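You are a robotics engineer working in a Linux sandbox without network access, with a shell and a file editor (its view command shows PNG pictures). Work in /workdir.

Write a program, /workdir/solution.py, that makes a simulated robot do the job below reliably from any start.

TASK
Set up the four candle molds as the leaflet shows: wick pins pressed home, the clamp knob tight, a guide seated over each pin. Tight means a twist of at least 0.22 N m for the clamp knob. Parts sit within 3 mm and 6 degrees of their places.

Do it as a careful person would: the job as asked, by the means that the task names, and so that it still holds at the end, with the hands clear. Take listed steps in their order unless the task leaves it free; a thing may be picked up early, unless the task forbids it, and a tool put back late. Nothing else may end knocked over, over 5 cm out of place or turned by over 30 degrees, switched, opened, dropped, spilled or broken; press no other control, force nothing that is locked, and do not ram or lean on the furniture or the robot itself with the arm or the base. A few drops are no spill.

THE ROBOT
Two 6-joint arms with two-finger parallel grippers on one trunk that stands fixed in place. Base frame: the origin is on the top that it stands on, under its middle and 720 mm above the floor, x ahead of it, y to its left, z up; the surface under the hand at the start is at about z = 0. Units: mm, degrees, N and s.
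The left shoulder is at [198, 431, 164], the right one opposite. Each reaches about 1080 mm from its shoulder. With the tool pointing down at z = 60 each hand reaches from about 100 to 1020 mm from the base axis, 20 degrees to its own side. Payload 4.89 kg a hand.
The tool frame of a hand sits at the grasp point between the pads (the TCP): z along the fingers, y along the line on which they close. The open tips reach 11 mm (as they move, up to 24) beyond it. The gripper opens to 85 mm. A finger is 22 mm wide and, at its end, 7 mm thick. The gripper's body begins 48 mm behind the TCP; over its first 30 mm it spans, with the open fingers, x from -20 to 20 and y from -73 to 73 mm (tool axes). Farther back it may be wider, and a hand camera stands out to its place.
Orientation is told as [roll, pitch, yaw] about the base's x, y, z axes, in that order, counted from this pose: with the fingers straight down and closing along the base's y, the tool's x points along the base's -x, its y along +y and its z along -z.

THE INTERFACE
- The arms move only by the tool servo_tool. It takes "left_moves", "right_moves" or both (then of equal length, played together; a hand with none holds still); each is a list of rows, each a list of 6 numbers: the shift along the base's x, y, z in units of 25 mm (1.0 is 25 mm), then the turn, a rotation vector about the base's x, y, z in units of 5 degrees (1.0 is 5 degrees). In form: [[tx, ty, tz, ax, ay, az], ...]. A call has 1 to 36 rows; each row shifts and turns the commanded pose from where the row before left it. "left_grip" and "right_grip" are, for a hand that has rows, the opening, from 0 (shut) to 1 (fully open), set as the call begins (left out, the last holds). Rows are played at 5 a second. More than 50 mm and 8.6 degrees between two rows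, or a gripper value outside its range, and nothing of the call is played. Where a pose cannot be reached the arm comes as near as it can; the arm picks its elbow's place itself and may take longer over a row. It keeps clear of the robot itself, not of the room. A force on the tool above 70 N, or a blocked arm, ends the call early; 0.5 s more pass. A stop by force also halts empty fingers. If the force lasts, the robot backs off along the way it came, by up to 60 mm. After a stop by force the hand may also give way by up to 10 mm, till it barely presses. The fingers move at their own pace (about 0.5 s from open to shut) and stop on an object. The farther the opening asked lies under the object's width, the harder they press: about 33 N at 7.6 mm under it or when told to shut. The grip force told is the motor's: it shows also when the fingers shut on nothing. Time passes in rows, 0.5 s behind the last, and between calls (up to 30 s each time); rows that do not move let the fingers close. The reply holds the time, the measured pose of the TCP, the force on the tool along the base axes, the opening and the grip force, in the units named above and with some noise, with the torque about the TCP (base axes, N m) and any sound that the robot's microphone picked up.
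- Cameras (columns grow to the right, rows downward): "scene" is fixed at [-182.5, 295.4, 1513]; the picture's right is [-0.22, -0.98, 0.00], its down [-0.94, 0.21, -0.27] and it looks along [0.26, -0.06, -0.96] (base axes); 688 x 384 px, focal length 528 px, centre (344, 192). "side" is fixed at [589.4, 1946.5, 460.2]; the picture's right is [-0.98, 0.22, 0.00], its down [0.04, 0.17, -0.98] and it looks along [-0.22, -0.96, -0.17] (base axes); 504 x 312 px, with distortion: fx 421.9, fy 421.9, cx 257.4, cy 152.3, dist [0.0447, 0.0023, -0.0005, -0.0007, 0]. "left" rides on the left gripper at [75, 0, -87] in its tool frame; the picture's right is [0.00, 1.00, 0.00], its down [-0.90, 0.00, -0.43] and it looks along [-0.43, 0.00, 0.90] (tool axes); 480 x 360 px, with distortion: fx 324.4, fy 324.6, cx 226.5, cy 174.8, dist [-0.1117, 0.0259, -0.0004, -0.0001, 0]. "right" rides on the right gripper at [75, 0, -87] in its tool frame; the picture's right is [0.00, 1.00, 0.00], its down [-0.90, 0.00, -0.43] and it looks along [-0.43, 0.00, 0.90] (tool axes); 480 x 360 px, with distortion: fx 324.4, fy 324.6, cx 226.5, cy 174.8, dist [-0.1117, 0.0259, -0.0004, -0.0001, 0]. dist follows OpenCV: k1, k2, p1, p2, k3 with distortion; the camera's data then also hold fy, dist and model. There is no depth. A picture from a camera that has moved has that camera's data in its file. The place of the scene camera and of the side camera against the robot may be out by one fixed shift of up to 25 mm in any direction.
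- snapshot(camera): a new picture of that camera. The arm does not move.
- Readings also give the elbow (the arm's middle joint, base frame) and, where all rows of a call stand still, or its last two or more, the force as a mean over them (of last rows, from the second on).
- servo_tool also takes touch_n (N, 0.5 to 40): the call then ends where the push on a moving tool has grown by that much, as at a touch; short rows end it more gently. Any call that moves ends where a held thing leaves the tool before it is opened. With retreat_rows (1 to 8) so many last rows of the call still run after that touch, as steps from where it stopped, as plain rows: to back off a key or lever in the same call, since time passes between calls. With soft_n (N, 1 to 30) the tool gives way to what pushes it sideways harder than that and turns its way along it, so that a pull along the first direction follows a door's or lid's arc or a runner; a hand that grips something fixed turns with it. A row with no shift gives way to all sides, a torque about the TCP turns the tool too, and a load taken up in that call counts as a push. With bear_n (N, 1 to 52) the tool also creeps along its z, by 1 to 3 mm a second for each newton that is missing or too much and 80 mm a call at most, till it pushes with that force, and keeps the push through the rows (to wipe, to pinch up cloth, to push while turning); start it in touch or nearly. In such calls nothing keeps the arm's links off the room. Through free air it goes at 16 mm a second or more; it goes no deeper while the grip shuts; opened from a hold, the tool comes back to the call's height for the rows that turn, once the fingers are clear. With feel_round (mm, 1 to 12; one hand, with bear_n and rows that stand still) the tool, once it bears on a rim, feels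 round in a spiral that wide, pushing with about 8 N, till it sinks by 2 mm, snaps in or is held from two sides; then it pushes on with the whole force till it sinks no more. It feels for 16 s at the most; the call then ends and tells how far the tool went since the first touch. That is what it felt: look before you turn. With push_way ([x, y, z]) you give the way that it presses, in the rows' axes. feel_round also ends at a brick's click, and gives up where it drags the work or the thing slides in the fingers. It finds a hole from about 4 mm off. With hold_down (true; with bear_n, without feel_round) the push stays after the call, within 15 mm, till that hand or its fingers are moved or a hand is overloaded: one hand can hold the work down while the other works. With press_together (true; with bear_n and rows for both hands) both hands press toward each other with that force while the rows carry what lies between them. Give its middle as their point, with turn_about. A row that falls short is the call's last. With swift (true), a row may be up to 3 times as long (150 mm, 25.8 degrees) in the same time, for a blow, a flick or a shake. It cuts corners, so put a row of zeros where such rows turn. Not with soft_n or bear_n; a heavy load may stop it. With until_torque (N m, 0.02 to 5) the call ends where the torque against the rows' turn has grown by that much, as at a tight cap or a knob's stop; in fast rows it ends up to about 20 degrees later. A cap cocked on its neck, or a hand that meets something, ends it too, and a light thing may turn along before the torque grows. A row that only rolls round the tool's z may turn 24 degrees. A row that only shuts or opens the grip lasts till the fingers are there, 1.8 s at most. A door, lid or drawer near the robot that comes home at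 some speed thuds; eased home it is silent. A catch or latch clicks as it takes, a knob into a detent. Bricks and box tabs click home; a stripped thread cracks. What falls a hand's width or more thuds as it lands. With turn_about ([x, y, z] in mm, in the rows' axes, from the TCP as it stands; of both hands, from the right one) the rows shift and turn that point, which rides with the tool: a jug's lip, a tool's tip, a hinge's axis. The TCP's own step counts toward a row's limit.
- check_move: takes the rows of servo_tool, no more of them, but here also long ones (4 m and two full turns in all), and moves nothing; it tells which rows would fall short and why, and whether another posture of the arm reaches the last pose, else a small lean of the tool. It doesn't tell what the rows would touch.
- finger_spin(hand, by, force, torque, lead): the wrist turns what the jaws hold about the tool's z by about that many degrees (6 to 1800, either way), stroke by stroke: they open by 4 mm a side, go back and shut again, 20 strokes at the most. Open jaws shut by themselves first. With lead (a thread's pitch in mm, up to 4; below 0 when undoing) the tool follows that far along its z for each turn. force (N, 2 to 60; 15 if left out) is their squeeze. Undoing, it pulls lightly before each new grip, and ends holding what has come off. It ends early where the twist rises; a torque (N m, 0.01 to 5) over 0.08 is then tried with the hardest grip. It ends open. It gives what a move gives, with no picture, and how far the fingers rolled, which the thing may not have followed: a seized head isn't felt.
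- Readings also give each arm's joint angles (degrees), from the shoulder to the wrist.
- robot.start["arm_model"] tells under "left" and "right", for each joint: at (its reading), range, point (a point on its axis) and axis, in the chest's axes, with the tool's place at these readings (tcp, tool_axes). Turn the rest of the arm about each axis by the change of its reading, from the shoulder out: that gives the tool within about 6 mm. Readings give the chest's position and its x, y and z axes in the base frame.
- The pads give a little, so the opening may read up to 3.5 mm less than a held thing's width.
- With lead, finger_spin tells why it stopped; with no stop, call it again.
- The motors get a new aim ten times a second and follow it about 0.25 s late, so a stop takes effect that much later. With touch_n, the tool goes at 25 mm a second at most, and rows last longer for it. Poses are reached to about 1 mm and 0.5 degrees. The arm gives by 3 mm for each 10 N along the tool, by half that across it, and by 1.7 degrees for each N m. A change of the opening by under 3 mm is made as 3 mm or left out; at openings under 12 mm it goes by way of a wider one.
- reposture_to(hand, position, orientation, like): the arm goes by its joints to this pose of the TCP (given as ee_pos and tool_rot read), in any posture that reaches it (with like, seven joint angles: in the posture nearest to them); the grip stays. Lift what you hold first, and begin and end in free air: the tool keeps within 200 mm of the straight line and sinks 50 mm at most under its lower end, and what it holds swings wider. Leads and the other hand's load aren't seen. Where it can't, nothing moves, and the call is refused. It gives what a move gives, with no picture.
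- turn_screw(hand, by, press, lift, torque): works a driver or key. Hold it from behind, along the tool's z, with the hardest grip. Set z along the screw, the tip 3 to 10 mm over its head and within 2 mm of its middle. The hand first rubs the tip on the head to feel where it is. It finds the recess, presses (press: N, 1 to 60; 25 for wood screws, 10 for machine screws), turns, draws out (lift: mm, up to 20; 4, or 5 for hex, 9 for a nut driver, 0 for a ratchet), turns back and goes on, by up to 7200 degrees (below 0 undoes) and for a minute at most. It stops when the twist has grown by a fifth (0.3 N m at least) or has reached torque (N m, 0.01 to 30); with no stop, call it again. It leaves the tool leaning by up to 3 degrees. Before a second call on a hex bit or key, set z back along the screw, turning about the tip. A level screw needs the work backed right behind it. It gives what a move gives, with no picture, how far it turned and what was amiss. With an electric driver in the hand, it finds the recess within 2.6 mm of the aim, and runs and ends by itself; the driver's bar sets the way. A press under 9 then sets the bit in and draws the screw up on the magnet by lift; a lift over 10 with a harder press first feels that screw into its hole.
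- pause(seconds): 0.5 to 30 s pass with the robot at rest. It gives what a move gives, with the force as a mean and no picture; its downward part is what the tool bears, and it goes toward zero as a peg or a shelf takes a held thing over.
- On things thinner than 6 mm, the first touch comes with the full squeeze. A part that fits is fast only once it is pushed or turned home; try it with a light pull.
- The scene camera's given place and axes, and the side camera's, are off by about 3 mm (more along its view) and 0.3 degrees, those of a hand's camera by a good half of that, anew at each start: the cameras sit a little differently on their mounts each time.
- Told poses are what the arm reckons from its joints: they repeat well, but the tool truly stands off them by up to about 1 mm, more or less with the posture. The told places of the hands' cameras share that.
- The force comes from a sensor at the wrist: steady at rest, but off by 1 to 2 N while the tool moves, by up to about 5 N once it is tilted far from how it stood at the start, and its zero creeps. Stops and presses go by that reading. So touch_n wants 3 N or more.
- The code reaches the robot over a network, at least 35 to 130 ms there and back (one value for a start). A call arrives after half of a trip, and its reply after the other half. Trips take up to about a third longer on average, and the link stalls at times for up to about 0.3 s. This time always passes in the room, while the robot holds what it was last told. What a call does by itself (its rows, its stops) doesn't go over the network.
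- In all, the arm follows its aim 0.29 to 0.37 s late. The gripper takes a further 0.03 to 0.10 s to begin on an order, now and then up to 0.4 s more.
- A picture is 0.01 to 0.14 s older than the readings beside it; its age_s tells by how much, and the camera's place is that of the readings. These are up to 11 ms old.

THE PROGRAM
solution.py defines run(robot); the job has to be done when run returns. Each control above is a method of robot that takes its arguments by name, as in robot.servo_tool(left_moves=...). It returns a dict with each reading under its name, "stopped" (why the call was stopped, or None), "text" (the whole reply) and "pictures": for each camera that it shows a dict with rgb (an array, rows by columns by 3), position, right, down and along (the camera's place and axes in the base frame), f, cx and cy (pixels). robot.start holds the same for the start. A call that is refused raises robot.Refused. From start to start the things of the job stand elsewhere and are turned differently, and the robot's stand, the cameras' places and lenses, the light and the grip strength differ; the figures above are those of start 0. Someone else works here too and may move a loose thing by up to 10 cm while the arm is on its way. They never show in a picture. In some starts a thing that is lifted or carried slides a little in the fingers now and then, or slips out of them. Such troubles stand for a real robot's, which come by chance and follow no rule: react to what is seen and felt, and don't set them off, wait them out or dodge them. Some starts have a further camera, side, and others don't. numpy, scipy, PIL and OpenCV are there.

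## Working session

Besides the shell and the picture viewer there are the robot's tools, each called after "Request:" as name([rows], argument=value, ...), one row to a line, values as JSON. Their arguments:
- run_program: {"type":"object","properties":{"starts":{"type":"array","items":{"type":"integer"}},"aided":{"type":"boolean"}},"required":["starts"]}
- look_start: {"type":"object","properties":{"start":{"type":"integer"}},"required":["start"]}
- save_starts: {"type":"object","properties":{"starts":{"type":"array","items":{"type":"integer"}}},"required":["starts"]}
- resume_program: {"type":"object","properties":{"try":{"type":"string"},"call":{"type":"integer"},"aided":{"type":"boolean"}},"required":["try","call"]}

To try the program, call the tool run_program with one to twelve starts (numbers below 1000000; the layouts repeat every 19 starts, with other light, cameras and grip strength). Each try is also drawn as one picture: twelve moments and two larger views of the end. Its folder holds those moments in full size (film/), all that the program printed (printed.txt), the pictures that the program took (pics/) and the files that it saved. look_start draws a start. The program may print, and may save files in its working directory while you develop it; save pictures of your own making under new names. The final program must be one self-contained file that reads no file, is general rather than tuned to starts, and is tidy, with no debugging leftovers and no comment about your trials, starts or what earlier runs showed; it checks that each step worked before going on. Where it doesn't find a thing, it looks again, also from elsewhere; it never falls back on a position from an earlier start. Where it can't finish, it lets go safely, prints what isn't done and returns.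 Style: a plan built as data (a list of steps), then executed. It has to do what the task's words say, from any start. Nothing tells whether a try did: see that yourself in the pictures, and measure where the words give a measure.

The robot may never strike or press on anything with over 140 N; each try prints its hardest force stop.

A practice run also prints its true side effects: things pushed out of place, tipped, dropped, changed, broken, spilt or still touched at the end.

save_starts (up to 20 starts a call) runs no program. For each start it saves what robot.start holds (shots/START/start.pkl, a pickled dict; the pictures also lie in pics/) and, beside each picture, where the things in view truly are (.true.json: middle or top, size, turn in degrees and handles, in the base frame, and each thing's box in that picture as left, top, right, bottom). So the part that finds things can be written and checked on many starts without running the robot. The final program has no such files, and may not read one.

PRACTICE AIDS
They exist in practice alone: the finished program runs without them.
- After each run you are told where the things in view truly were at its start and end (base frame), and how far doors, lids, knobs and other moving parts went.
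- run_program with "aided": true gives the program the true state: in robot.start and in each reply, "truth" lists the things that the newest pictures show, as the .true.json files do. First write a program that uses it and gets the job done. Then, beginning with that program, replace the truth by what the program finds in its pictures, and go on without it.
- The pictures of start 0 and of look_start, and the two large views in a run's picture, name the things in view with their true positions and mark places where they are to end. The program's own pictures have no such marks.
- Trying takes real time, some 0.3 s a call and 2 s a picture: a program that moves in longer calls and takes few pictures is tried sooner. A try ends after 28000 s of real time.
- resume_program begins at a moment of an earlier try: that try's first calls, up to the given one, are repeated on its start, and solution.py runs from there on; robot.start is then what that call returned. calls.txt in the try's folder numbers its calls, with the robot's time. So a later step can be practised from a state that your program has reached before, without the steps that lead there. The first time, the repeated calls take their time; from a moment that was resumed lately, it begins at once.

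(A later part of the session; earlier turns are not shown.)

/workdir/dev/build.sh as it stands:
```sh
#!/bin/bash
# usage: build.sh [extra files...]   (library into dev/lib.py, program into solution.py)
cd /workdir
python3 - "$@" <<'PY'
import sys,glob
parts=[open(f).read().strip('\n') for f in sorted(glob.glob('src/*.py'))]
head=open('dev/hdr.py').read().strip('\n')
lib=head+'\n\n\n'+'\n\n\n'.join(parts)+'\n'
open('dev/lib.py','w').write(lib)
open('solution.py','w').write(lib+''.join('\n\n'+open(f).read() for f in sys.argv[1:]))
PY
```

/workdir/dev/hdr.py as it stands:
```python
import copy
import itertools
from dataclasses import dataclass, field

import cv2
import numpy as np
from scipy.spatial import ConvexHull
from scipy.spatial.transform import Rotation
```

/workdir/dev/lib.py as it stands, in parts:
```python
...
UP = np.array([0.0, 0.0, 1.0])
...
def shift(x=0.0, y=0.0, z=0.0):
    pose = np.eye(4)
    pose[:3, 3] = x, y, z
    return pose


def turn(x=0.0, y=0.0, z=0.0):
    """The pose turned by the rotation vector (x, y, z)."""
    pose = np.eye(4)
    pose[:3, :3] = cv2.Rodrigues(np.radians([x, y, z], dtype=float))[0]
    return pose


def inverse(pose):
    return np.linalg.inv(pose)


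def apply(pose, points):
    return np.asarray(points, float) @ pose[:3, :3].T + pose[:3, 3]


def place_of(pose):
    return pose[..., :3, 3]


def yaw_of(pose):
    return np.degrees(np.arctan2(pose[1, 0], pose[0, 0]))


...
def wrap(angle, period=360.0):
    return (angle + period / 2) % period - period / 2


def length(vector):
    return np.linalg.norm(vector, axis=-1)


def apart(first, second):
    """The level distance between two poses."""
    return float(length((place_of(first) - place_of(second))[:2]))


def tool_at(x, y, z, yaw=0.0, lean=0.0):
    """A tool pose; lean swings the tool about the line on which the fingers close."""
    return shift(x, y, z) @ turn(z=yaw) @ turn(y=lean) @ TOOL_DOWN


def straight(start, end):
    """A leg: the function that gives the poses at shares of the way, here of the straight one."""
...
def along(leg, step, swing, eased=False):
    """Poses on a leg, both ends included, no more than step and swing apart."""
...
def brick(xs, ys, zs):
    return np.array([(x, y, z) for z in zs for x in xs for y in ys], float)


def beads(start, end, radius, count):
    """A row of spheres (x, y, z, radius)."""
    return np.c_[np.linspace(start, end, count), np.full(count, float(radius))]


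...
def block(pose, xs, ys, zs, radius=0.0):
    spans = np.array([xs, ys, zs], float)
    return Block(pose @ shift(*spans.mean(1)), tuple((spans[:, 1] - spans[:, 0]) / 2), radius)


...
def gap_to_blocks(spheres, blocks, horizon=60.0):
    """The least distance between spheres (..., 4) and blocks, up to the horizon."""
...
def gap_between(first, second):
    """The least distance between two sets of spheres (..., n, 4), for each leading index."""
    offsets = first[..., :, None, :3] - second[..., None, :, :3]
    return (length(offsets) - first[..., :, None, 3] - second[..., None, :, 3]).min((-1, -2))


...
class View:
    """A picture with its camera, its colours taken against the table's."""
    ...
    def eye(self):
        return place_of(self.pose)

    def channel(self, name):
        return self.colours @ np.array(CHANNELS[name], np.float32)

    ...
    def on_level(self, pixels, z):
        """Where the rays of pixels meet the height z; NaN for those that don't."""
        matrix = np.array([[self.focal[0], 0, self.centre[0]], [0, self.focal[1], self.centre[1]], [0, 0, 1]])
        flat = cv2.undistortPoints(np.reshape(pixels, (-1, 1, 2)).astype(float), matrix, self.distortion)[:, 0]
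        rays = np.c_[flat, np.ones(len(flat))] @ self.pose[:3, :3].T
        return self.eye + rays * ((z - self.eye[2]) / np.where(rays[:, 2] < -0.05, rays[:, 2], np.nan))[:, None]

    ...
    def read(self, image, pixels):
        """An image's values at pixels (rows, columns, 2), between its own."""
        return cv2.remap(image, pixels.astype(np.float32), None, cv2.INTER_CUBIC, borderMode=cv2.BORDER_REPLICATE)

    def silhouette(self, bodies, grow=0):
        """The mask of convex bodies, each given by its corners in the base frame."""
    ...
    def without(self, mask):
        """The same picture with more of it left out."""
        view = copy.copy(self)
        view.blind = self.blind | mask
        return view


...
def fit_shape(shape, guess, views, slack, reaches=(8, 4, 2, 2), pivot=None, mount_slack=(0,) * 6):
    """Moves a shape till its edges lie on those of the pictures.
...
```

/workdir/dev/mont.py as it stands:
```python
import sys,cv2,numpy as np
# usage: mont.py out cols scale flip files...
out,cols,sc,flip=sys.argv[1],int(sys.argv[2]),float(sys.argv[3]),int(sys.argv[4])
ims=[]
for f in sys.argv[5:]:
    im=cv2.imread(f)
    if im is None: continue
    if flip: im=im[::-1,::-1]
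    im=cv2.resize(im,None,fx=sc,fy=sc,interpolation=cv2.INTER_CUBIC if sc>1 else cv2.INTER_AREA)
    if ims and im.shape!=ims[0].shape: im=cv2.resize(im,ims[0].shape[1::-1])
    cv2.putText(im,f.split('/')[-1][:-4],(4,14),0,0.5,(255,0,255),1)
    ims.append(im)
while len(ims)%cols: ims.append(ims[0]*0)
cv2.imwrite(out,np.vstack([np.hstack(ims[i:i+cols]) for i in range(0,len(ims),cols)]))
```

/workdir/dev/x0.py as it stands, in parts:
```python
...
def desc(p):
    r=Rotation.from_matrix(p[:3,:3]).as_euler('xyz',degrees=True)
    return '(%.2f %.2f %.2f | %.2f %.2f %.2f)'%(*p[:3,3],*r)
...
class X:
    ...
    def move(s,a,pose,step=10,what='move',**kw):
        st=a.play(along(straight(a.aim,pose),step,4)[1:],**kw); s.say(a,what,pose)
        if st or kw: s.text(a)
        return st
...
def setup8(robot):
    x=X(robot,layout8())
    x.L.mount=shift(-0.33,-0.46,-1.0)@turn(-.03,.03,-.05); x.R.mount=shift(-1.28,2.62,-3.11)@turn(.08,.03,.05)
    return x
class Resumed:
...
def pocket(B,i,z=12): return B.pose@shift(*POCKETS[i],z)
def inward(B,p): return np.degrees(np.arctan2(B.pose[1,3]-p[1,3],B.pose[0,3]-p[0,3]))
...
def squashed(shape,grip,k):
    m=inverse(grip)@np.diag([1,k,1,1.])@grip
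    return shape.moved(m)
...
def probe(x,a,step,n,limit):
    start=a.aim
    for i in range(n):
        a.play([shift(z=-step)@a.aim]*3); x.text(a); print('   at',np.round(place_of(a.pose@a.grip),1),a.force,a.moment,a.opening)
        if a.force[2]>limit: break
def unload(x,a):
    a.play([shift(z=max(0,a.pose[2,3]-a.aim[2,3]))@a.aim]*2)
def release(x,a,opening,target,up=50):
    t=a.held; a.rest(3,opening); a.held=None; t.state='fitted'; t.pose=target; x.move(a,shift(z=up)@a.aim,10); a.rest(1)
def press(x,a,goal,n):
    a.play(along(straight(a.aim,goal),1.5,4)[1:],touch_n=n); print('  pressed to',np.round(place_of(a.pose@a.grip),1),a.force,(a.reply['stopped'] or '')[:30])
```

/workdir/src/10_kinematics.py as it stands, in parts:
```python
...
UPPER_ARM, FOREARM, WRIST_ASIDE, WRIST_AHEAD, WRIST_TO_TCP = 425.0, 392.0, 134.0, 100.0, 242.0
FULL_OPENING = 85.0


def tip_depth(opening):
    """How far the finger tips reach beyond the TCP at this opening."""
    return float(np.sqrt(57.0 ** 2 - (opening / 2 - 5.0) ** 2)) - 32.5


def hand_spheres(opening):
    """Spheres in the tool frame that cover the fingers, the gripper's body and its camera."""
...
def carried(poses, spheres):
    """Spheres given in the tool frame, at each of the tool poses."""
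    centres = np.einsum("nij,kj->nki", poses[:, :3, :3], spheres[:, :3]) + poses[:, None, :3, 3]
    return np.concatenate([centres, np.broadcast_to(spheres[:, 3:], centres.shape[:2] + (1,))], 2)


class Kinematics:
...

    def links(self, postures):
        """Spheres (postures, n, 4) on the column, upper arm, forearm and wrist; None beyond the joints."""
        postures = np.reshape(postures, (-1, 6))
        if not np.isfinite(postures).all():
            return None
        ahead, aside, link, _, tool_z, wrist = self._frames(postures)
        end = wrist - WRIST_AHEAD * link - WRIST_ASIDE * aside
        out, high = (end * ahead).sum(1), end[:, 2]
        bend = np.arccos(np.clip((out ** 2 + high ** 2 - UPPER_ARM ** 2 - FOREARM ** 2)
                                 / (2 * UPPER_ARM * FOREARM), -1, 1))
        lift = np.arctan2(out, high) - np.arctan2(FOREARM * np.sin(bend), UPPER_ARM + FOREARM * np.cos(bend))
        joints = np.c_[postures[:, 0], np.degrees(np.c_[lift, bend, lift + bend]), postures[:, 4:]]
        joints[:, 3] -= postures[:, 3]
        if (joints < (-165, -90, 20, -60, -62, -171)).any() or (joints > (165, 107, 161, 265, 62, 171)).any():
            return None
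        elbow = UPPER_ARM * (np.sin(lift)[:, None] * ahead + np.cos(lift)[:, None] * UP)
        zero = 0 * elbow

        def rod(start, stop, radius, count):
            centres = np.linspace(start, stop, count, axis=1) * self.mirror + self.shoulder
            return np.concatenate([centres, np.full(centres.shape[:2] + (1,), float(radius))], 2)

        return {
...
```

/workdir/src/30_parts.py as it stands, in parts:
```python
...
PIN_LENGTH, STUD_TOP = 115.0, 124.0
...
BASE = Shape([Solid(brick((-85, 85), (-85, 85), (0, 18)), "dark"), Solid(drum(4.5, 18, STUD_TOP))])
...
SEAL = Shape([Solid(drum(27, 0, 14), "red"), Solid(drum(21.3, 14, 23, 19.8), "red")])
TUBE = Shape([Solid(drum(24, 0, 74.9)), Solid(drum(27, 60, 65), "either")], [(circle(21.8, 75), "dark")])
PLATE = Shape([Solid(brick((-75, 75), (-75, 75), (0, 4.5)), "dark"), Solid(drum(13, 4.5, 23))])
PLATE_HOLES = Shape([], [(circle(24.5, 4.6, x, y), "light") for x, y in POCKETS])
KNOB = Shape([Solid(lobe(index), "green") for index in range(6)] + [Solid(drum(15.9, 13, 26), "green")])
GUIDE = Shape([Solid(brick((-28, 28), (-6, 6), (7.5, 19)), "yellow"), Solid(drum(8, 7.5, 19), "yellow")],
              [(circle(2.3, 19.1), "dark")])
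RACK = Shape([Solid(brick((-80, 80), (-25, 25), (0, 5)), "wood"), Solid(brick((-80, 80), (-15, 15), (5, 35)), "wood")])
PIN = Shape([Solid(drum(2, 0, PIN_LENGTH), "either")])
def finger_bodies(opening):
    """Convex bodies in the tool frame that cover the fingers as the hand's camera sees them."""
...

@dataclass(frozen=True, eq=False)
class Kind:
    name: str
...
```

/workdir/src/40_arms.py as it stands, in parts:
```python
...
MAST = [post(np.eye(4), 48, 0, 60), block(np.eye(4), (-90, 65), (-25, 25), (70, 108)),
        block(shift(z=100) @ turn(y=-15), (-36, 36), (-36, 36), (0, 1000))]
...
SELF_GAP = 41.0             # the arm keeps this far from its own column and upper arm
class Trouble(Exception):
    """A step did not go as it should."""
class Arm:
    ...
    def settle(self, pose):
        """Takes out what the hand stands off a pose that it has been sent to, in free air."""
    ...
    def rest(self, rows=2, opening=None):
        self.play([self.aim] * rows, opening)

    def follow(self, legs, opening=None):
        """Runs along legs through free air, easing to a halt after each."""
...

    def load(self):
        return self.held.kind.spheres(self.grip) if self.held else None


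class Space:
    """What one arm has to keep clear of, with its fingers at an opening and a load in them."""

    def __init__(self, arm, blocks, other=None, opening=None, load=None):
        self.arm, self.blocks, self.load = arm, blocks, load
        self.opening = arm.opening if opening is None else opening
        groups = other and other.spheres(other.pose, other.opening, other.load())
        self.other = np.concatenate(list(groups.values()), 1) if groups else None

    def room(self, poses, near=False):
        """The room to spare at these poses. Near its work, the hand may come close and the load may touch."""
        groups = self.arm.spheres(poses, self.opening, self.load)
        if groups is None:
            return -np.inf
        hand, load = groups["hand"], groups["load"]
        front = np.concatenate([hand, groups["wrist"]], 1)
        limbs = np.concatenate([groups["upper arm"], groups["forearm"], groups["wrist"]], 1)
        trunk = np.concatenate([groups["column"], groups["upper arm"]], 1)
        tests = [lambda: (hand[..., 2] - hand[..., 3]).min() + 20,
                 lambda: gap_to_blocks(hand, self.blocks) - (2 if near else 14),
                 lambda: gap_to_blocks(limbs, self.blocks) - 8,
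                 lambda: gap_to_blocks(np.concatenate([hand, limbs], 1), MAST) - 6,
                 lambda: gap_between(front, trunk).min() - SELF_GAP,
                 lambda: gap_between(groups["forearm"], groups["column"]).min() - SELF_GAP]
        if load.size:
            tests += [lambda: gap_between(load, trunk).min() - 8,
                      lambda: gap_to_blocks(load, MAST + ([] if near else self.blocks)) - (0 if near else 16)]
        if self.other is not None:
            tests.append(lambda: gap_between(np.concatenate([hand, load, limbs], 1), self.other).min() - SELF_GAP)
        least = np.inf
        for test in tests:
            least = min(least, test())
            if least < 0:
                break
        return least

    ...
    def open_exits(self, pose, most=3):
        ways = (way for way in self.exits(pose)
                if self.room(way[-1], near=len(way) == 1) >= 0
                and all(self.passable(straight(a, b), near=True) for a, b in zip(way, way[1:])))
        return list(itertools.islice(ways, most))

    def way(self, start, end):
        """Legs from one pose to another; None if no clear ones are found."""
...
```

```bash
cd /workdir; python3 - <<'EOF'
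s=open('src/30_parts.py').read()
a=s.index('@dataclass(frozen=True, eq=False)\nclass Kind')
s=s[:a]+'''@dataclass(frozen=True)
class Hold:
    """A way to take a part: the pads close on its axis at a height, and the tips reach a depth beyond."""
    width: float
    squeeze: float          # the opening asked for
    height: float
    depth: float
    yaws: tuple             # of the tool, against the part
    leans: tuple = (0,)

    @property
    def opening(self):
        return min(FULL_OPENING, self.width + 24)

    def grasp(self, yaw, lean):
        """The tool's pose in the part's frame."""
        return tool_at(0, 0, self.height, yaw, lean) @ shift(z=self.depth - tip_depth(self.width))


@dataclass(frozen=True, eq=False)
class Kind:
    name: str
    shape: Shape
    boxes: tuple            # the room it takes: (xs, ys, zs, radius) each
    period: float = 0.0     # the turn about z after which it looks the same; 0 if it is round
    holds: tuple = ()       # the first is the one that it is fitted with

    @property
    def height(self):
        return max(zs[1] for _, _, zs, _ in self.boxes)

    def blocks(self, pose):
        return [block(pose, *box) for box in self.boxes]

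    def spheres(self, pose):
        """Small spheres that fill it, at this pose."""
        points = []
        for xs, ys, zs, radius in self.boxes:
            spans = np.array([xs, ys, zs], float) + np.outer((radius, radius, 0), (-1, 1))
            grid = brick(*(np.linspace(low, high, 2 + int((high - low) / 20)) for low, high in spans))
            if radius:
                grid[:, :2] *= np.minimum(1, radius / np.maximum(length(grid[:, :2]), 1e-6))[:, None]
            points.append(grid)
        points = apply(pose, np.vstack(points))
        return np.c_[points, np.zeros(len(points))]


def round_box(radius, low, high):
    return (0, 0), (0, 0), (low, high), radius


def square_box(x, y, low, high):
    return (-x, x), (-y, y), (low, high), 0


ANY_YAW, HALF_TURNS = tuple(range(0, 360, 15)), (0, 180)
LEANS = (15, 30, 45, 60, 72)

base = Kind("mold base", BASE, (square_box(85, 85, 0, 18), round_box(4.5, 18, STUD_TOP)), 90)
rack = Kind("pin rack", RACK, (square_box(80, 25, 0, 5), square_box(80, 15, 5, 35)), 180)
seal = Kind("rubber seal", SEAL, (round_box(27, 0, 14), round_box(21.3, 14, 23)), 0,
            (Hold(53, 48.5, 14, 6, ANY_YAW), Hold(53, 47, 14, 5, ANY_YAW, LEANS)))
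pin = Kind("wick pin", PIN, (round_box(2, 0, PIN_LENGTH),), 0,
           (Hold(4, 0, 69, 24.4, ANY_YAW),))
tube = Kind("mold tube", TUBE, (round_box(24, 0, 75), round_box(27, 60, 65)), 0,
            (Hold(54, 42, 62.5, 12, ANY_YAW), Hold(54, 42, 62.5, 14, ANY_YAW, LEANS)))
plate = Kind("clamp plate", PLATE, (square_box(75, 75, 0, 5), round_box(13, 5, 23)), 90,
             (Hold(26, 0, 15, 7.5, ANY_YAW), Hold(26, 0, 21, 5, ANY_YAW, LEANS[:3])))
knob = Kind("clamp knob", KNOB, (round_box(18.6, 13, 26), round_box(11, 0, 13)), 60,
            (Hold(34, 20, 20, 10, tuple(range(0, 360, 60))), Hold(34, 20, 20, 8, tuple(range(0, 360, 60)), LEANS)))
guide = Kind("pin guide", GUIDE, (square_box(28, 8, 0, 19),), 180,
             (Hold(56, 46, 13, 7, (90, 270)), Hold(56, 46, 16, 6, (90, 270), LEANS), Hold(16, 5, 13, 7, HALF_TURNS)))


@dataclass(eq=False)
class Thing:
    kind: Kind
    pose: np.ndarray
    state: str = "loose"    # loose, held or fitted
'''
open('src/30_parts.py','w').write(s)

s=open('src/40_arms.py').read()
s=s.replace('''    def __init__(self, arm, blocks, other=None, opening=None, load=None):
        self.arm, self.blocks, self.load = arm, blocks, load
        self.opening = arm.opening if opening is None else opening
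        groups = other and other.spheres(other.pose, other.opening, other.load())
        self.other = np.concatenate(list(groups.values()), 1) if groups else None
''','''    def __init__(self, arm, blocks, other, opening, load):
        self.arm, self.blocks, self.other, self.opening, self.load = arm, blocks, other, opening, load
''')
s=s.replace('''    def load(self):''','''    def body(self, pose):
        """All the spheres of the arm and its load at one pose."""
        postures = self.kinematics.postures(pose)
        parts = [*(self.kinematics.links(postures, checked=False)).values(),
                 carried(pose[None], hand_spheres(self.opening))]
        return np.concatenate(parts + ([carried(pose[None], self.load())] if self.held else []), 1)

    def load(self):''')
s=s.replace("lambda: (hand[..., 2] - hand[..., 3]).min() + 20,","lambda: 10 * (hand[..., 2] - hand[..., 3]).min(),")
s=s.replace('''        if self.other is not None:
            tests.append(lambda: gap_between(np.concatenate([hand, load, limbs], 1), self.other).min() - SELF_GAP)
''','''        if self.other is not None:
            tests.append(lambda: gap_between(np.concatenate([hand, load, limbs], 1), self.other).min() - SELF_GAP)
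''')
open('src/40_arms.py','w').write(s)

s=open('src/10_kinematics.py').read()
s=s.replace('def links(self, postures):','def links(self, postures, checked=True):')
s=s.replace('''        if (joints < (-165, -90, 20, -60, -62, -171)).any() or (joints > (165, 107, 161, 265, 62, 171)).any():
''','''        if checked and ((joints < JOINT_RANGES[0]) | (joints > JOINT_RANGES[1])).any():
''')
s=s.replace('FULL_OPENING = 85.0\n','JOINT_RANGES = np.array([(-165, -90, 20, -60, -62, -171), (165, 107, 161, 265, 62, 171)])\nFULL_OPENING = 85.0\n')
open('src/10_kinematics.py','w').write(s)
EOF
cat > src/60_bench.py <<'EOF'
# ---------------------------------------------------------------------------
# The bench: what is known of it, and the two arms' travel over it.
# ---------------------------------------------------------------------------

# Postures (heading, reach, height) in which an arm waits while the other works.
PARKING = [(-110, 400, 460), (-70, 380, 460), (-150, 400, 460), (-40, 400, 460), (-20, 380, 480), (-5, 380, 480),
           (-10, 600, 480), (-10, 330, 600), (15, 600, 500)]


class Bench:
    def __init__(self, robot):
        self.robot = robot
        self.arms = [Arm(robot, "left"), Arm(robot, "right")]
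        self.things = []
        self.fixtures = []      # blocks for the leaflet and the room

    def other(self, arm):
        return self.arms[arm is self.arms[0]]

    def of(self, kind, state=None):
        return [thing for thing in self.things if thing.kind is kind and state in (None, thing.state)]

    def blocks(self, ignore=()):
        return self.fixtures + [item for thing in self.things if thing.state != "held" and thing not in ignore
                                for item in thing.kind.blocks(thing.pose)]

    def space(self, arm, ignore=(), opening=None, load=None, other_at=None):
        other = self.other(arm)
        return Space(arm, self.blocks(ignore), other.body(other.pose if other_at is None else other_at),
                     arm.opening if opening is None else opening, arm.load() if load is None else load)

    def parkings(self, arm):
        """The poses in which this arm can wait clear of the room."""
        space = Space(arm, self.blocks(), None, arm.opening, arm.load())
        poses = arm.kinematics.poses(np.array([(*posture, 0, 0, posture[0] / 3) for posture in PARKING], float))
        return [pose for pose in poses if space.room(pose) >= 0]

    def yields(self, arm, poses, opening, load=None):
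        """Whether the other arm can wait somewhere while this one takes these poses."""
        other = self.other(arm)
        return any(Space(arm, [], other.body(parked), opening, load).room(poses, near=True) >= 0
                   for parked in [other.pose] + self.parkings(other))

    def go(self, arm, pose, opening=None, then=()):
        """Brings the hand to a pose; the other arm first makes way for that and for the poses to follow."""
        other = self.other(arm)
        for attempt in range(2):
            for parked in [other.pose] + self.parkings(other):
                space = self.space(arm, opening=opening, other_at=parked)
                if Space(arm, [], space.other, space.opening, space.load).room([pose, *then], near=True) < 0:
                    continue
                legs = space.way(arm.aim, pose)
                aside = [] if parked is other.pose else legs and self.space(other).way(other.aim, parked)
                if legs and aside is not None:
                    if aside:
                        other.follow(aside)
                    arm.follow(legs, opening)
                    arm.settle(pose)
                    return
            if attempt == 0:
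                self.park(arm)
        raise Trouble(f"the {arm.name} arm finds no clear way")

    def park(self, arm):
        space = self.space(arm)
        legs = next(filter(None, (space.way(arm.aim, pose) for pose in self.parkings(arm))), None)
        if legs:
            arm.follow(legs)

    def look(self, arm):
        """A picture from the hand's camera, without its own fingers."""
        view = View(self.robot.snapshot(camera=arm.name)["pictures"][arm.name], arm.tint, arm.mount)
        return view.without(view.silhouette([apply(arm.pose, body) for body in finger_bodies(arm.opening)], 4))
EOF
cat > src/70_handling.py <<'EOF'
# ---------------------------------------------------------------------------
# Choosing how to take a part and where to put it.
# ---------------------------------------------------------------------------

@dataclass
class Choice:
    arm: Arm
    thing: Thing
    hold: Hold
    grasp: np.ndarray       # the tool's pose in the part's frame

    @property
    def pose(self):
        return self.thing.pose @ self.grasp

    @property
    def hover(self):
        """The pose to look from, with the tips well clear of the part."""
        return self.pose @ shift(z=-(self.thing.kind.height - self.hold.height + self.hold.depth + 28))


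def twist_cost(arm, pose):
    """Grows as the wrist has to turn far, or near to its stops."""
    now, then = arm.kinematics.postures(np.array([arm.pose, pose]))[:, 5]
    return abs(then - now) / 30 + max(0.0, abs(then) - 140) / 3


def grasps(bench, arm, thing, holds):
    """The clear ways for this arm to take a part, the best first."""
    blocks = bench.blocks([thing])
    for hold in holds:
        for lean in hold.leans:
            ranked = []
            for yaw in hold.yaws:
                choice = Choice(arm, thing, hold, hold.grasp(yaw, lean))
                poses = along(straight(choice.pose, choice.hover), 15, 5)
                room = Space(arm, blocks, None, hold.opening, None).room(poses, near=True)
                if room >= 0 and Space(arm, blocks, None, hold.width, None).room(choice.pose, near=True) >= 0:
                    ranked.append((twist_cost(arm, choice.pose) - min(room, 12), choice, poses))
            for _, choice, poses in sorted(ranked, key=lambda entry: entry[0]):
                laden = Space(arm, blocks, None, hold.width, thing.kind.spheres(inverse(choice.grasp)))
                if (Space(arm, blocks, None, hold.opening, None).open_exits(choice.hover, 1)
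                        and laden.open_exits(shift(z=20) @ choice.pose, 1) and bench.yields(arm, poses, hold.opening)):
                    yield choice


def placings(bench, arm, thing, grip, seat, opening, facing=None):
    """The clear tool poses that put a part so held on a seat; the camera's best side is facing."""
    space = Space(arm, bench.blocks([thing]), None, opening, thing.kind.spheres(grip))
    ranked = []
    for angle in range(0, 360, int(thing.kind.period) or 15):
        if not thing.kind.period and facing is not None:
            angle += facing - yaw_of(seat @ inverse(grip))
        pose = seat @ turn(z=angle) @ inverse(grip)
        if np.isfinite(arm.kinematics.postures(pose)).all():
            cost = twist_cost(arm, pose) + (0 if facing is None else abs(wrap(yaw_of(pose) - facing)) / 8)
            ranked.append((cost, pose))
    for _, pose in sorted(ranked, key=lambda entry: entry[0]):
        poses = np.array([shift(z=rise) @ pose for rise in (2, 20, 40)])
        if (space.room(poses, near=True) >= 0 and space.open_exits(poses[-1], 1)
                and bench.yields(arm, poses, opening, space.load)):
            yield pose


def free_spots(bench, thing):
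    """Upright poses on the table with room for a hand all round the part, the nearest first."""
    blocks = bench.blocks([thing]) + MAST
    radius = length(thing.kind.spheres(np.eye(4))[:, :2]).max()
    spots = [shift(x, y) for x in range(160, 530, 30) for y in range(-450, 460, 30)]
    spots = [spot for spot in spots
             if min(apart(spot, shift(*arm.kinematics.shoulder)) for arm in bench.arms) > 290
             and gap_to_blocks(beads(place_of(spot), place_of(spot) + 100 * UP, radius, 5), blocks) > 32]
    return sorted(spots, key=lambda spot: apart(spot, thing.pose))
EOF
cat > dev/x1.py <<'EOF'
class X(Bench):
    def __init__(s,robot,things):
        Bench.__init__(s,robot); s.things=things; s.L,s.R=s.arms
        s.fixtures=[block(np.eye(4),(640,900),(-2000,2000),(0,135)),block(np.eye(4),(790,900),(-2000,2000),(0,1500)),block(shift(557,0,0)@turn(y=36),(0,30),(-450,450),(0,330)),block(np.eye(4),(-900,900),(-2000,-750),(0,1500))]
    say=X.say; text=X.text; move=X.move; look=X.look
def pick(x,c,name):
    a,t,h=c.arm,c.thing,c.hold; shape=t.kind.shape+PLATE_HOLES if t.kind is plate else t.kind.shape
    x.go(a,c.hover,h.opening,[c.pose]); x.say(a,'hover '+name)
    if t.kind is not pin:
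        v=x.look(a,name+'_hover'); f=fit_shape(shape,t.pose,[v],(10,10,0,0,0,8 if t.kind.period else 0),(12,8,4,2,2)); print('  fit',desc(f.pose),round(f.match,2),round(f.seen,2)); t.pose=f.pose
    a.follow([straight(a.aim,c.pose)]); a.settle(c.pose)
    if t.kind is not pin:
        v=x.look(a,name+'_at'); f=fit_shape(shape,t.pose,[v],(3,3,0,0,0,3 if t.kind.period else 0),(4,2,2)); print('  fit',desc(f.pose),round(f.match,2),round(f.seen,2)); t.pose=f.pose
    a.rest(3,h.squeeze); a.held=t; t.state='held'; a.grip=inverse(a.pose)@t.pose;  print('  grip',desc(a.grip),a.opening,a.reply[a.name+'_finger_force'])
    a.follow([straight(a.aim,shift(z=45 if t.kind is pin else 20)@a.aim)])
    v=x.look(a,name+'_lift')
    if t.kind is seal: shape=squashed(shape,a.grip,min(1,(a.opening+1.5)/54))
    if t.kind is not pin:
        f=fit_shape(shape,a.pose@a.grip,[v],(2,2,0,0,0,2 if t.kind.period else 0),(4,2,2)); print('  in hand',desc(inverse(a.pose)@f.pose),round(f.match,2),round(f.seen,2),a.force); a.grip=inverse(a.pose)@f.pose
def fetch(x,t,seat,facing,name):
    while True:
        arms=sorted(x.arms,key=lambda a:apart(shift(*a.kinematics.shoulder),t.pose))
        for a in arms:
            c=next(grasps(x,a,t,t.kind.holds[:1]),None)
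            if c and next(placings(x,a,t,inverse(c.grasp),seat,c.hold.width+12,facing),None) is not None:
                pick(x,c,name); return a,next(placings(x,a,t,a.grip,seat,c.hold.width+12,facing))
        c=next(c for a in arms for c in grasps(x,a,t,t.kind.holds)); a=c.arm
        goal=next(p for s in free_spots(x,t) for p in placings(x,a,t,inverse(c.grasp),s,c.hold.opening))
        spot=goal@inverse(c.grasp)
        pick(x,c,name+'r'); goal=spot@inverse(a.grip); x.go(a,shift(z=12)@goal); press(x,a,shift(z=-4)@goal,4)
        a.rest(3,c.hold.opening); a.held=None; t.state='loose'; t.pose=spot; a.follow([straight(a.aim,a.aim@shift(z=-50))])
EOF
cat > dev/e3.py <<'EOF'
def run(robot):
    robot=Resumed(robot,8)
    x=setup8(robot); L,R=x.L,x.R
    B=x.things[0]; K=x.things[2]
    S=of(x,seal); P=of(x,pin); U=of(x,tube)
    S[1].pose=pocket(B,3); S[0].pose=pocket(B,0); P[0].pose=pocket(B,3,17)
    for s,i in((S[2],1),(S[3],2)):
        tg=pocket(B,i); a,goal=fetch(x,s,tg,inward(B,tg)+180,f'seal{i}')
        x.go(a,shift(z=15)@goal); press(x,a,shift(z=-5)@goal,8); release(x,a,66,tg)
    for p,i in((P[1],0),(P[2],1),(P[3],2)):
        tg=pocket(B,i,17); a,goal=fetch(x,p,tg,inward(B,tg)+180,f'pin{i}')
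        x.go(a,shift(z=26)@goal); press(x,a,shift(z=-16)@goal,30); release(x,a,24,tg,80)
    for u,i in zip(U,range(4)):
        tg=pocket(B,i,26); a,goal=fetch(x,u,tg,inward(B,tg)+180,f'tube{i}')
        x.go(a,shift(z=125)@goal); x.look(a,f'tube{i}_over')
        x.move(a,shift(z=12)@goal,5)
        if i==0: probe(x,a,2,16,45); unload(x,a)
        else: press(x,a,shift(z=-12)@goal,25)
        release(x,a,68,tg,70); x.look(a,f'tube{i}_done')
EOF
dev/build.sh dev/x0.py dev/x1.py dev/e3.py
```

```text
(no output)
```

Request:
resume_program(try="013_start8", call=91)

```text
start 8: the program ran to its end; ended at 602 s after 182 calls; force stops 0; side effects: none; picture: runs/014_start8/film.png
truly, at the start (base frame, mm): mold base middle [362.0, 0.0, 62.0], turned 179.0 degrees; rubber seal middle [106.0, 160.0, 12.0], turned 137.0 degrees; mold tube middle [274.0, 140.0, 38.0], turned -97.0 degrees; pin guide middle [330.0, -295.0, 10.0], turned 137.0 degrees; rubber seal middle [180.0, 41.0, 12.0], turned 116.0 degrees; mold tube middle [398.0, 179.0, 38.0], turned -91.0 degrees; pin guide middle [312.0, -167.0, 10.0], turned -117.0 degrees; rubber seal middle [179.0, 282.0, 12.0], turned -110.0 degrees; mold tube middle [314.0, 273.0, 38.0], turned 155.0 degrees; pin guide middle [201.0, -46.0, 10.0], turned 168.0 degrees; rubber seal middle [201.0, 435.0, 12.0], turned -98.0 degrees; mold tube middle [362.0, 442.0, 38.0], turned 97.0 degrees; pin guide middle [381.0, -214.0, 10.0], turned 142.0 degrees; clamp plate middle [265.0, -448.0, 12.0], turned 23.0 degrees; wick pin middle [142.0, -126.0, 63.0], turned -73.0 degrees; wick pin middle [154.0, -164.0, 63.0], turned -73.0 degrees
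truly, at the end (base frame, mm): mold base middle [362.0, 0.0, 62.0], turned 179.0 degrees; rubber seal middle [319.0, -41.0, 24.0], turned -94.0 degrees; mold tube middle [319.0, -41.0, 64.0], turned -1.0 degrees; pin guide middle [330.0, -295.0, 10.0], turned 137.0 degrees; rubber seal middle [321.0, 43.0, 24.0], turned -162.0 degrees; mold tube middle [403.0, -44.0, 64.0], turned -62.0 degrees; pin guide middle [312.0, -167.0, 10.0], turned -117.0 degrees; rubber seal middle [403.0, -43.0, 24.0], turned -80.0 degrees; mold tube middle [406.0, 41.0, 64.0], turned -121.0 degrees; pin guide middle [201.0, -46.0, 10.0], turned 168.0 degrees; rubber seal middle [406.0, 41.0, 24.0], turned 122.0 degrees; mold tube middle [321.0, 42.0, 64.0], turned 119.0 degrees; pin guide middle [381.0, -214.0, 10.0], turned 142.0 degrees; clamp plate middle [265.0, -448.0, 12.0], turned 23.0 degrees; wick pin middle [321.0, 43.0, 75.0], turned 129.0 degrees; wick pin middle [319.0, -41.0, 75.0], turned -121.0 degrees
   at [319.6 -41.9  20. ] [-1.000e-02 -4.200e-01  1.307e+01] [ 0.09 -0.08  0.15] 52.9
   at [319.6 -42.   17.7] [-0.21 -0.54 14.23] [ 0.04 -0.08  0.09] 52.4
   at [319.6 -42.   16.2] [ 0.3  -0.83 14.77] [ 0.01 -0.09  0.06] 52.4
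   at [319.8 -42.2  14. ] [-1.17  0.81 14.73] [0.04 0.01 0.03] 52.1
   at [319.7 -42.1  12.6] [ 0.46 -0.81 15.96] [ 0.04 -0.05  0.02] 52.1
move left (318.70 -41.60 154.50 | -0.10 0.20 43.30) err [-0.5  0.   0.9] w 68.3 F [0.  0.1 0.3] M [-0.02 -0.03 -0.02] t 482.1 
hover tube1 left (398.00 179.10 123.00 | 0.10 0.20 75.00)  w 78.3 F [ 0.2 -0.1  0.2] M [0.   0.01 0.  ] t 489.8 
  fit (398.67 178.59 0.00 | 0.00 0.00 0.00) 0.83 1.0
  fit (398.33 178.89 0.00 | 0.00 0.00 0.00) 0.8 1.0
  grip (-0.44 -0.11 70.60 | -179.83 0.15 -105.00) 52.4 29.1
  in hand (-0.33 -1.27 70.60 | -179.83 0.15 -105.00) 0.79 0.69 [ 0.35 -0.41 -0.2 ]
move left (402.40 -43.00 109.00 | 0.30 0.40 103.50) err [0.2 0.6 0.4] w 52.4 F [ 0.2 -0.2  0.7] M [ 0.   -0.02  0.  ] t 507.0 
  pressed to [404.3 -44.3  20.1] [-0.5  0.1 14.1] 
move left (402.60 -43.20 155.00 | 0.00 0.50 103.50) err [0.4 0.4 0.4] w 68.3 F [-0.4  0.4  0.4] M [-0.07 -0.08 -0.02] t 515.6 
hover tube2 left (314.30 273.30 123.30 | 0.10 0.10 134.90)  w 78.3 F [-0.7  0.3  0.7] M [-0.07 -0.12  0.01] t 523.2 
  fit (314.52 273.32 0.00 | 0.00 0.00 0.00) 0.84 1.0
  fit (314.47 273.29 0.00 | 0.00 0.00 0.00) 0.77 1.0
  grip (0.35 0.12 71.10 | 179.58 -0.00 -45.10) 53.2 30.6
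  in hand (0.53 -0.33 71.10 | 179.58 -0.00 -45.10) 0.73 0.7 [ 0.   -0.14 -0.26]
move left (405.50 39.90 109.20 | 0.00 -0.40 -136.20) err [-0.1 -0.2  0.1] w 53.2 F [0.3 0.2 1.4] M [-0.04  0.    0.01] t 553.2 
  pressed to [405.9  40.3  20.1] [-0.8  1.5 14.2] 
move left (405.50 40.20 156.10 | -0.40 -0.40 -136.10) err [-0.1  0.1  1. ] w 68.3 F [0.2 0.2 0.7] M [-0.05  0.   -0.02] t 561.5 
hover tube3 left (361.90 442.40 122.40 | -0.20 0.00 -74.90)  w 78.3 F [0.  0.1 1.7] M [-0.02 -0.02  0.  ] t 570.0 
  fit (363.09 441.01 0.00 | 0.00 0.00 0.00) 0.82 1.0
  fit (362.93 440.97 0.00 | 0.00 0.00 0.00) 0.79 1.0
  grip (-0.25 0.31 70.50 | -179.95 0.19 105.10) 53.7 30.3
  in hand (-0.18 0.90 70.50 | -179.95 0.19 105.10) 0.63 0.71 [ 0.18 -0.37 -0.28]
move left (320.90 41.90 108.20 | -0.60 0.10 -46.50) err [ 0.2 -0.4 -0.3] w 53.7 F [-0.5  0.   0.7] M [-0.01 -0.09  0.01] t 592.3 
  pressed to [321.6  41.5  19.7] [-0.2  0.5 14.5] 
move left (320.60 42.40 155.00 | -0.60 -0.10 -46.50) err [-0.1  0.1  0.5] w 68.3 F [-0.3 -0.2  1. ] M [ 0.01 -0.06 -0.01] t 600.5
```

```bash
cd /workdir; d=runs/014_start8; grep -v "^hover\|^move" $d/printed.txt | head -52 | cut -c1-150; tail -2 $d/calls.txt; python3 dev/mont.py dev/a.png 3 1 0 $d/seal2r_at.png $d/tube0_at.png $d/tube0_lift.png $d/tube3_over.png $d/tube0_done.png $d/tube3_done.png
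```

```text
  fit (178.33 281.73 0.00 | 0.00 0.00 0.00) 0.99 1.0
  fit (178.37 282.01 0.00 | 0.00 0.00 0.00) 1.0 1.0
  grip (0.30 -0.21 28.90 | 179.90 0.03 -74.80) 51.3 7.9
  in hand (0.42 0.16 28.90 | 179.90 0.03 -74.80) 1.0 0.67 [-0.08 -0.44 -0.65]
  pressed to [402.9 -42.9  12.3] [-0.1 -0.4  0.1] stopped in row 14 (right hand)
  fit (201.76 433.86 0.00 | 0.00 0.00 0.00) 1.0 1.0
  fit (201.76 433.79 0.00 | 0.00 0.00 0.00) 1.0 1.0
  grip (-7.57 0.41 28.08 | 164.18 25.82 146.60) 49.1 5.0
  in hand (-7.72 -0.20 27.99 | 164.18 25.82 146.60) 0.76 0.67 [ 1.22 -1.31  0.2 ]
  pressed to [ 3.998e+02  3.600e+02 -1.000e-01] [0.7 0.3 1. ] stopped in row 11 (left hand):
  fit (400.30 360.75 0.00 | 0.00 0.00 -30.00) 0.96 1.0
  fit (400.70 360.70 0.00 | 0.00 0.00 -30.00) 0.98 1.0
  grip (-0.22 0.60 28.70 | 179.90 -0.20 179.90) 51.3 9.7
  in hand (0.41 -0.32 28.70 | 179.90 -0.20 179.90) 0.97 0.68 [ 0.42 -0.79 -0.52]
  pressed to [405.1  39.6  14.5] [-1.   0.9  2.2] stopped in row 12 (left hand):
  grip (-0.18 0.09 69.20 | -179.90 -0.17 -30.03) 3.2 26.1
  pressed to [320.5 -40.2  14.1] [-0.7 -0.4  3.2] stopped in row 28 (right hand)
  grip (-0.61 -0.05 69.30 | -179.81 -0.12 -30.23) 3.2 26.2
  pressed to [404.5 -42.9  14.1] [ 0.6 -0.3  2. ] stopped in row 28 (right hand)
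  grip (0.41 0.31 68.40 | 179.79 0.07 45.07) 3.5 26.6
  pressed to [406.7  41.5  15.1] [ 0.1 -0.1  2.8] stopped in row 28 (right hand)
  fit (274.91 139.35 0.00 | 0.00 0.00 0.00) 0.81 1.0
  fit (275.05 139.08 0.00 | 0.00 0.00 0.00) 0.8 1.0
  grip (-0.69 0.20 71.00 | -179.99 0.22 120.10) 53.7 30.9
  in hand (-0.46 0.32 71.00 | -179.99 0.22 120.10) 0.63 0.72 [ 0.1 -0.4  0.1]
   at [319.1 -41.5  36.3] [0.07 0.37 0.57] [-0.1  -0.05  0.01] 53.7
   at [319.3 -41.6  34.9] [-0.26 -0.03  0.31] [-0.03 -0.09  0.01] 53.7
   at [319.5 -41.2  32.5] [-0.02 -0.38  1.09] [ 0.06 -0.1   0.01] 53.7
   at [318.8 -41.5  30.3] [ 0.53 -0.1   0.97] [0.   0.04 0.  ] 53.7
   at [319.  -41.4  28.1] [ 0.16 -0.33  1.14] [ 0.05 -0.01  0.  ] 53.7
   at [318.9 -41.5  26.9] [ 0.12 -0.28  0.71] [0.06 0.01 0.  ] 53.7
   at [319.  -41.8  26.1] [0.35 0.71 4.47] [0.02 0.1  0.  ] 53.7
   at [319.4 -41.6  26. ] [-0.13  1.71  8.  ] [0.06 0.06 0.02] 53.7
   at [319.5 -41.9  25.8] [ 0.52  2.19 12.63] [0.   0.   0.04] 53.7
   at [319.9 -41.9  23.8] [-1.28  2.04 13.97] [0.09 0.03 0.08] 53.7
   at [319.8 -42.2  21.1] [-0.04  1.48 13.32] [ 0.03 -0.14  0.12] 53.2
   at [319.6 -41.9  20. ] [-1.000e-02 -4.200e-01  1.307e+01] [ 0.09 -0.08  0.15] 52.9
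   at [319.6 -42.   17.7] [-0.21 -0.54 14.23] [ 0.04 -0.08  0.09] 52.4
   at [319.6 -42.   16.2] [ 0.3  -0.83 14.77] [ 0.01 -0.09  0.06] 52.4
   at [319.8 -42.2  14. ] [-1.17  0.81 14.73] [0.04 0.01 0.03] 52.1
   at [319.7 -42.1  12.6] [ 0.46 -0.81 15.96] [ 0.04 -0.05  0.02] 52.1
  fit (398.67 178.59 0.00 | 0.00 0.00 0.00) 0.83 1.0
  fit (398.33 178.89 0.00 | 0.00 0.00 0.00) 0.8 1.0
  grip (-0.44 -0.11 70.60 | -179.83 0.15 -105.00) 52.4 29.1
  in hand (-0.33 -1.27 70.60 | -179.83 0.15 -105.00) 0.79 0.69 [ 0.35 -0.41 -0.2 ]
  pressed to [404.3 -44.3  20.1] [-0.5  0.1 14.1] 
  fit (314.52 273.32 0.00 | 0.00 0.00 0.00) 0.84 1.0
  fit (314.47 273.29 0.00 | 0.00 0.00 0.00) 0.77 1.0
  grip (0.35 0.12 71.10 | 179.58 -0.00 -45.10) 53.2 30.6
  in hand (0.53 -0.33 71.10 | 179.58 -0.00 -45.10) 0.73 0.7 [ 0.   -0.14 -0.26]
  pressed to [405.9  40.3  20.1] [-0.8  1.5 14.2] 
  fit (363.09 441.01 0.00 | 0.00 0.00 0.00) 0.82 1.0
272 601.5 s servo_tool
273 601.6 s snapshot
```

View /workdir/dev/a.png

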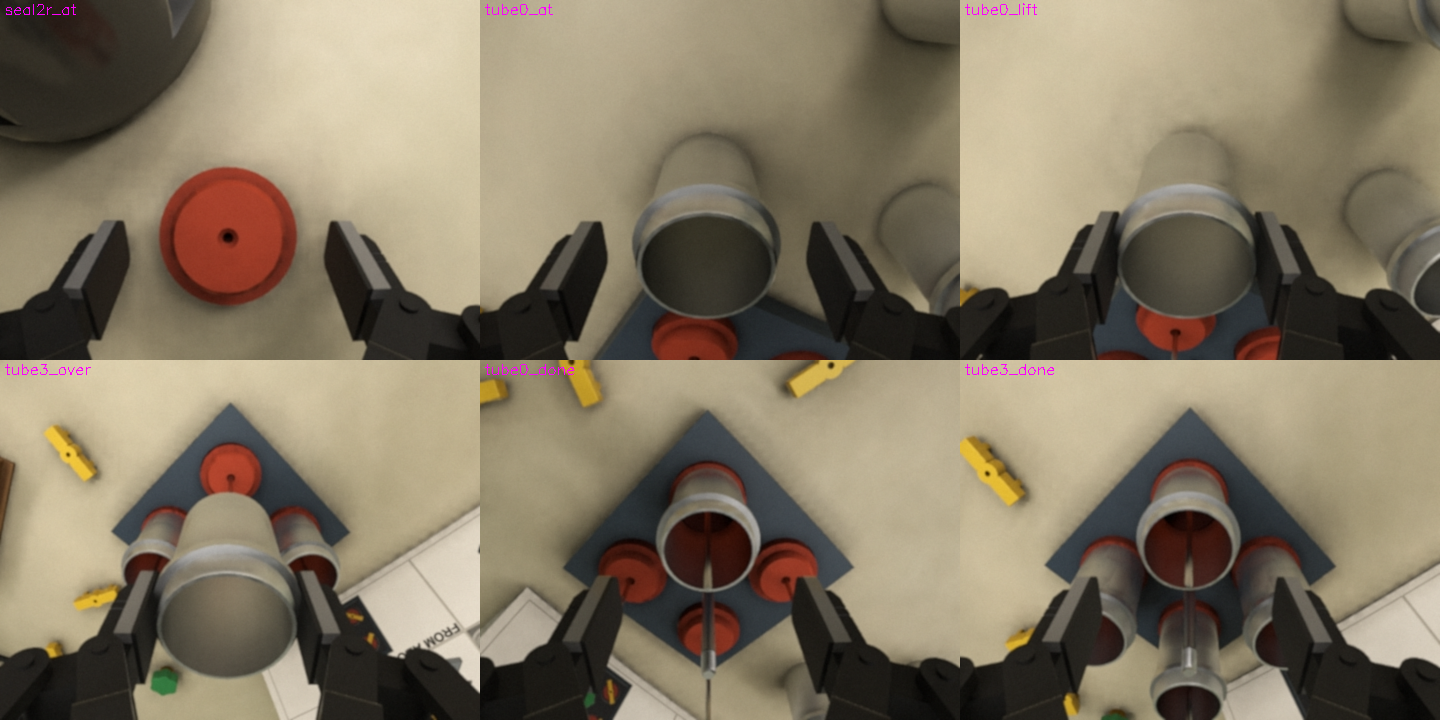

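```bash
cd /workdir; cat >> dev/x1.py <<'EOF'
def assembled(x,n):
    B=x.things[0]
    for k,z in((seal,12),(pin,17),(tube,26)):
        for i,t in enumerate(of(x,k)): t.pose=pocket(B,i,z); t.state='fitted'
    if n>0: t=of(x,plate)[0]; t.pose=B.pose@shift(z=91); t.state='fitted'
    if n>1: t=of(x,knob)[0]; t.pose=B.pose@shift(z=114); t.state='fitted'
    return B
EOF
cat > dev/e4.py <<'EOF'
def run(robot):
    robot=Resumed(robot,8)
    x=setup8(robot); L,R=x.L,x.R
    B=assembled(x,0)
    t=of(x,plate)[0]
    tg=B.pose@shift(z=91); a,goal=fetch(x,t,tg,None,'plate')
    x.go(a,shift(z=62)@goal); v=x.look(a,'plate_over')
    x.move(a,shift(z=38)@goal,5); a.settle(shift(z=38)@goal); x.look(a,'plate_over2')
    x.move(a,shift(z=34)@goal,5)
    probe(x,a,2,22,10); x.look(a,'plate_in'); unload(x,a)
    release(x,a,50,tg,70); x.look(a,'plate_done')
    t=of(x,knob)[0]
    x.go(a,tool_at(475,-270,160,0),85); v=x.look(a,'knob_far')
    m=(v.channel('green')>0.15)&(v.blind==0); ys,xs=np.nonzero(m); p=v.on_level([np.median(xs),np.median(ys)],22)[0]; print(p)
    f=max((fit_shape(KNOB,shift(p[0],p[1],0)@turn(z=w),[v],(10,10,0,0,0,10)) for w in(0,20,40)),key=lambda f:f.match); t.pose=f.pose; print(desc(f.pose),f.match)
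    tg=B.pose@shift(z=114); a,goal=fetch(x,t,tg,None,'knob')
    x.go(a,shift(z=36)@goal); x.look(a,'knob_over'); x.move(a,shift(z=14)@goal,5); a.settle(shift(z=14)@goal)
    probe(x,a,1.5,12,6); x.look(a,'knob_on')
EOF
dev/build.sh dev/x0.py dev/x1.py dev/e4.py
```

```text
(no output)
```

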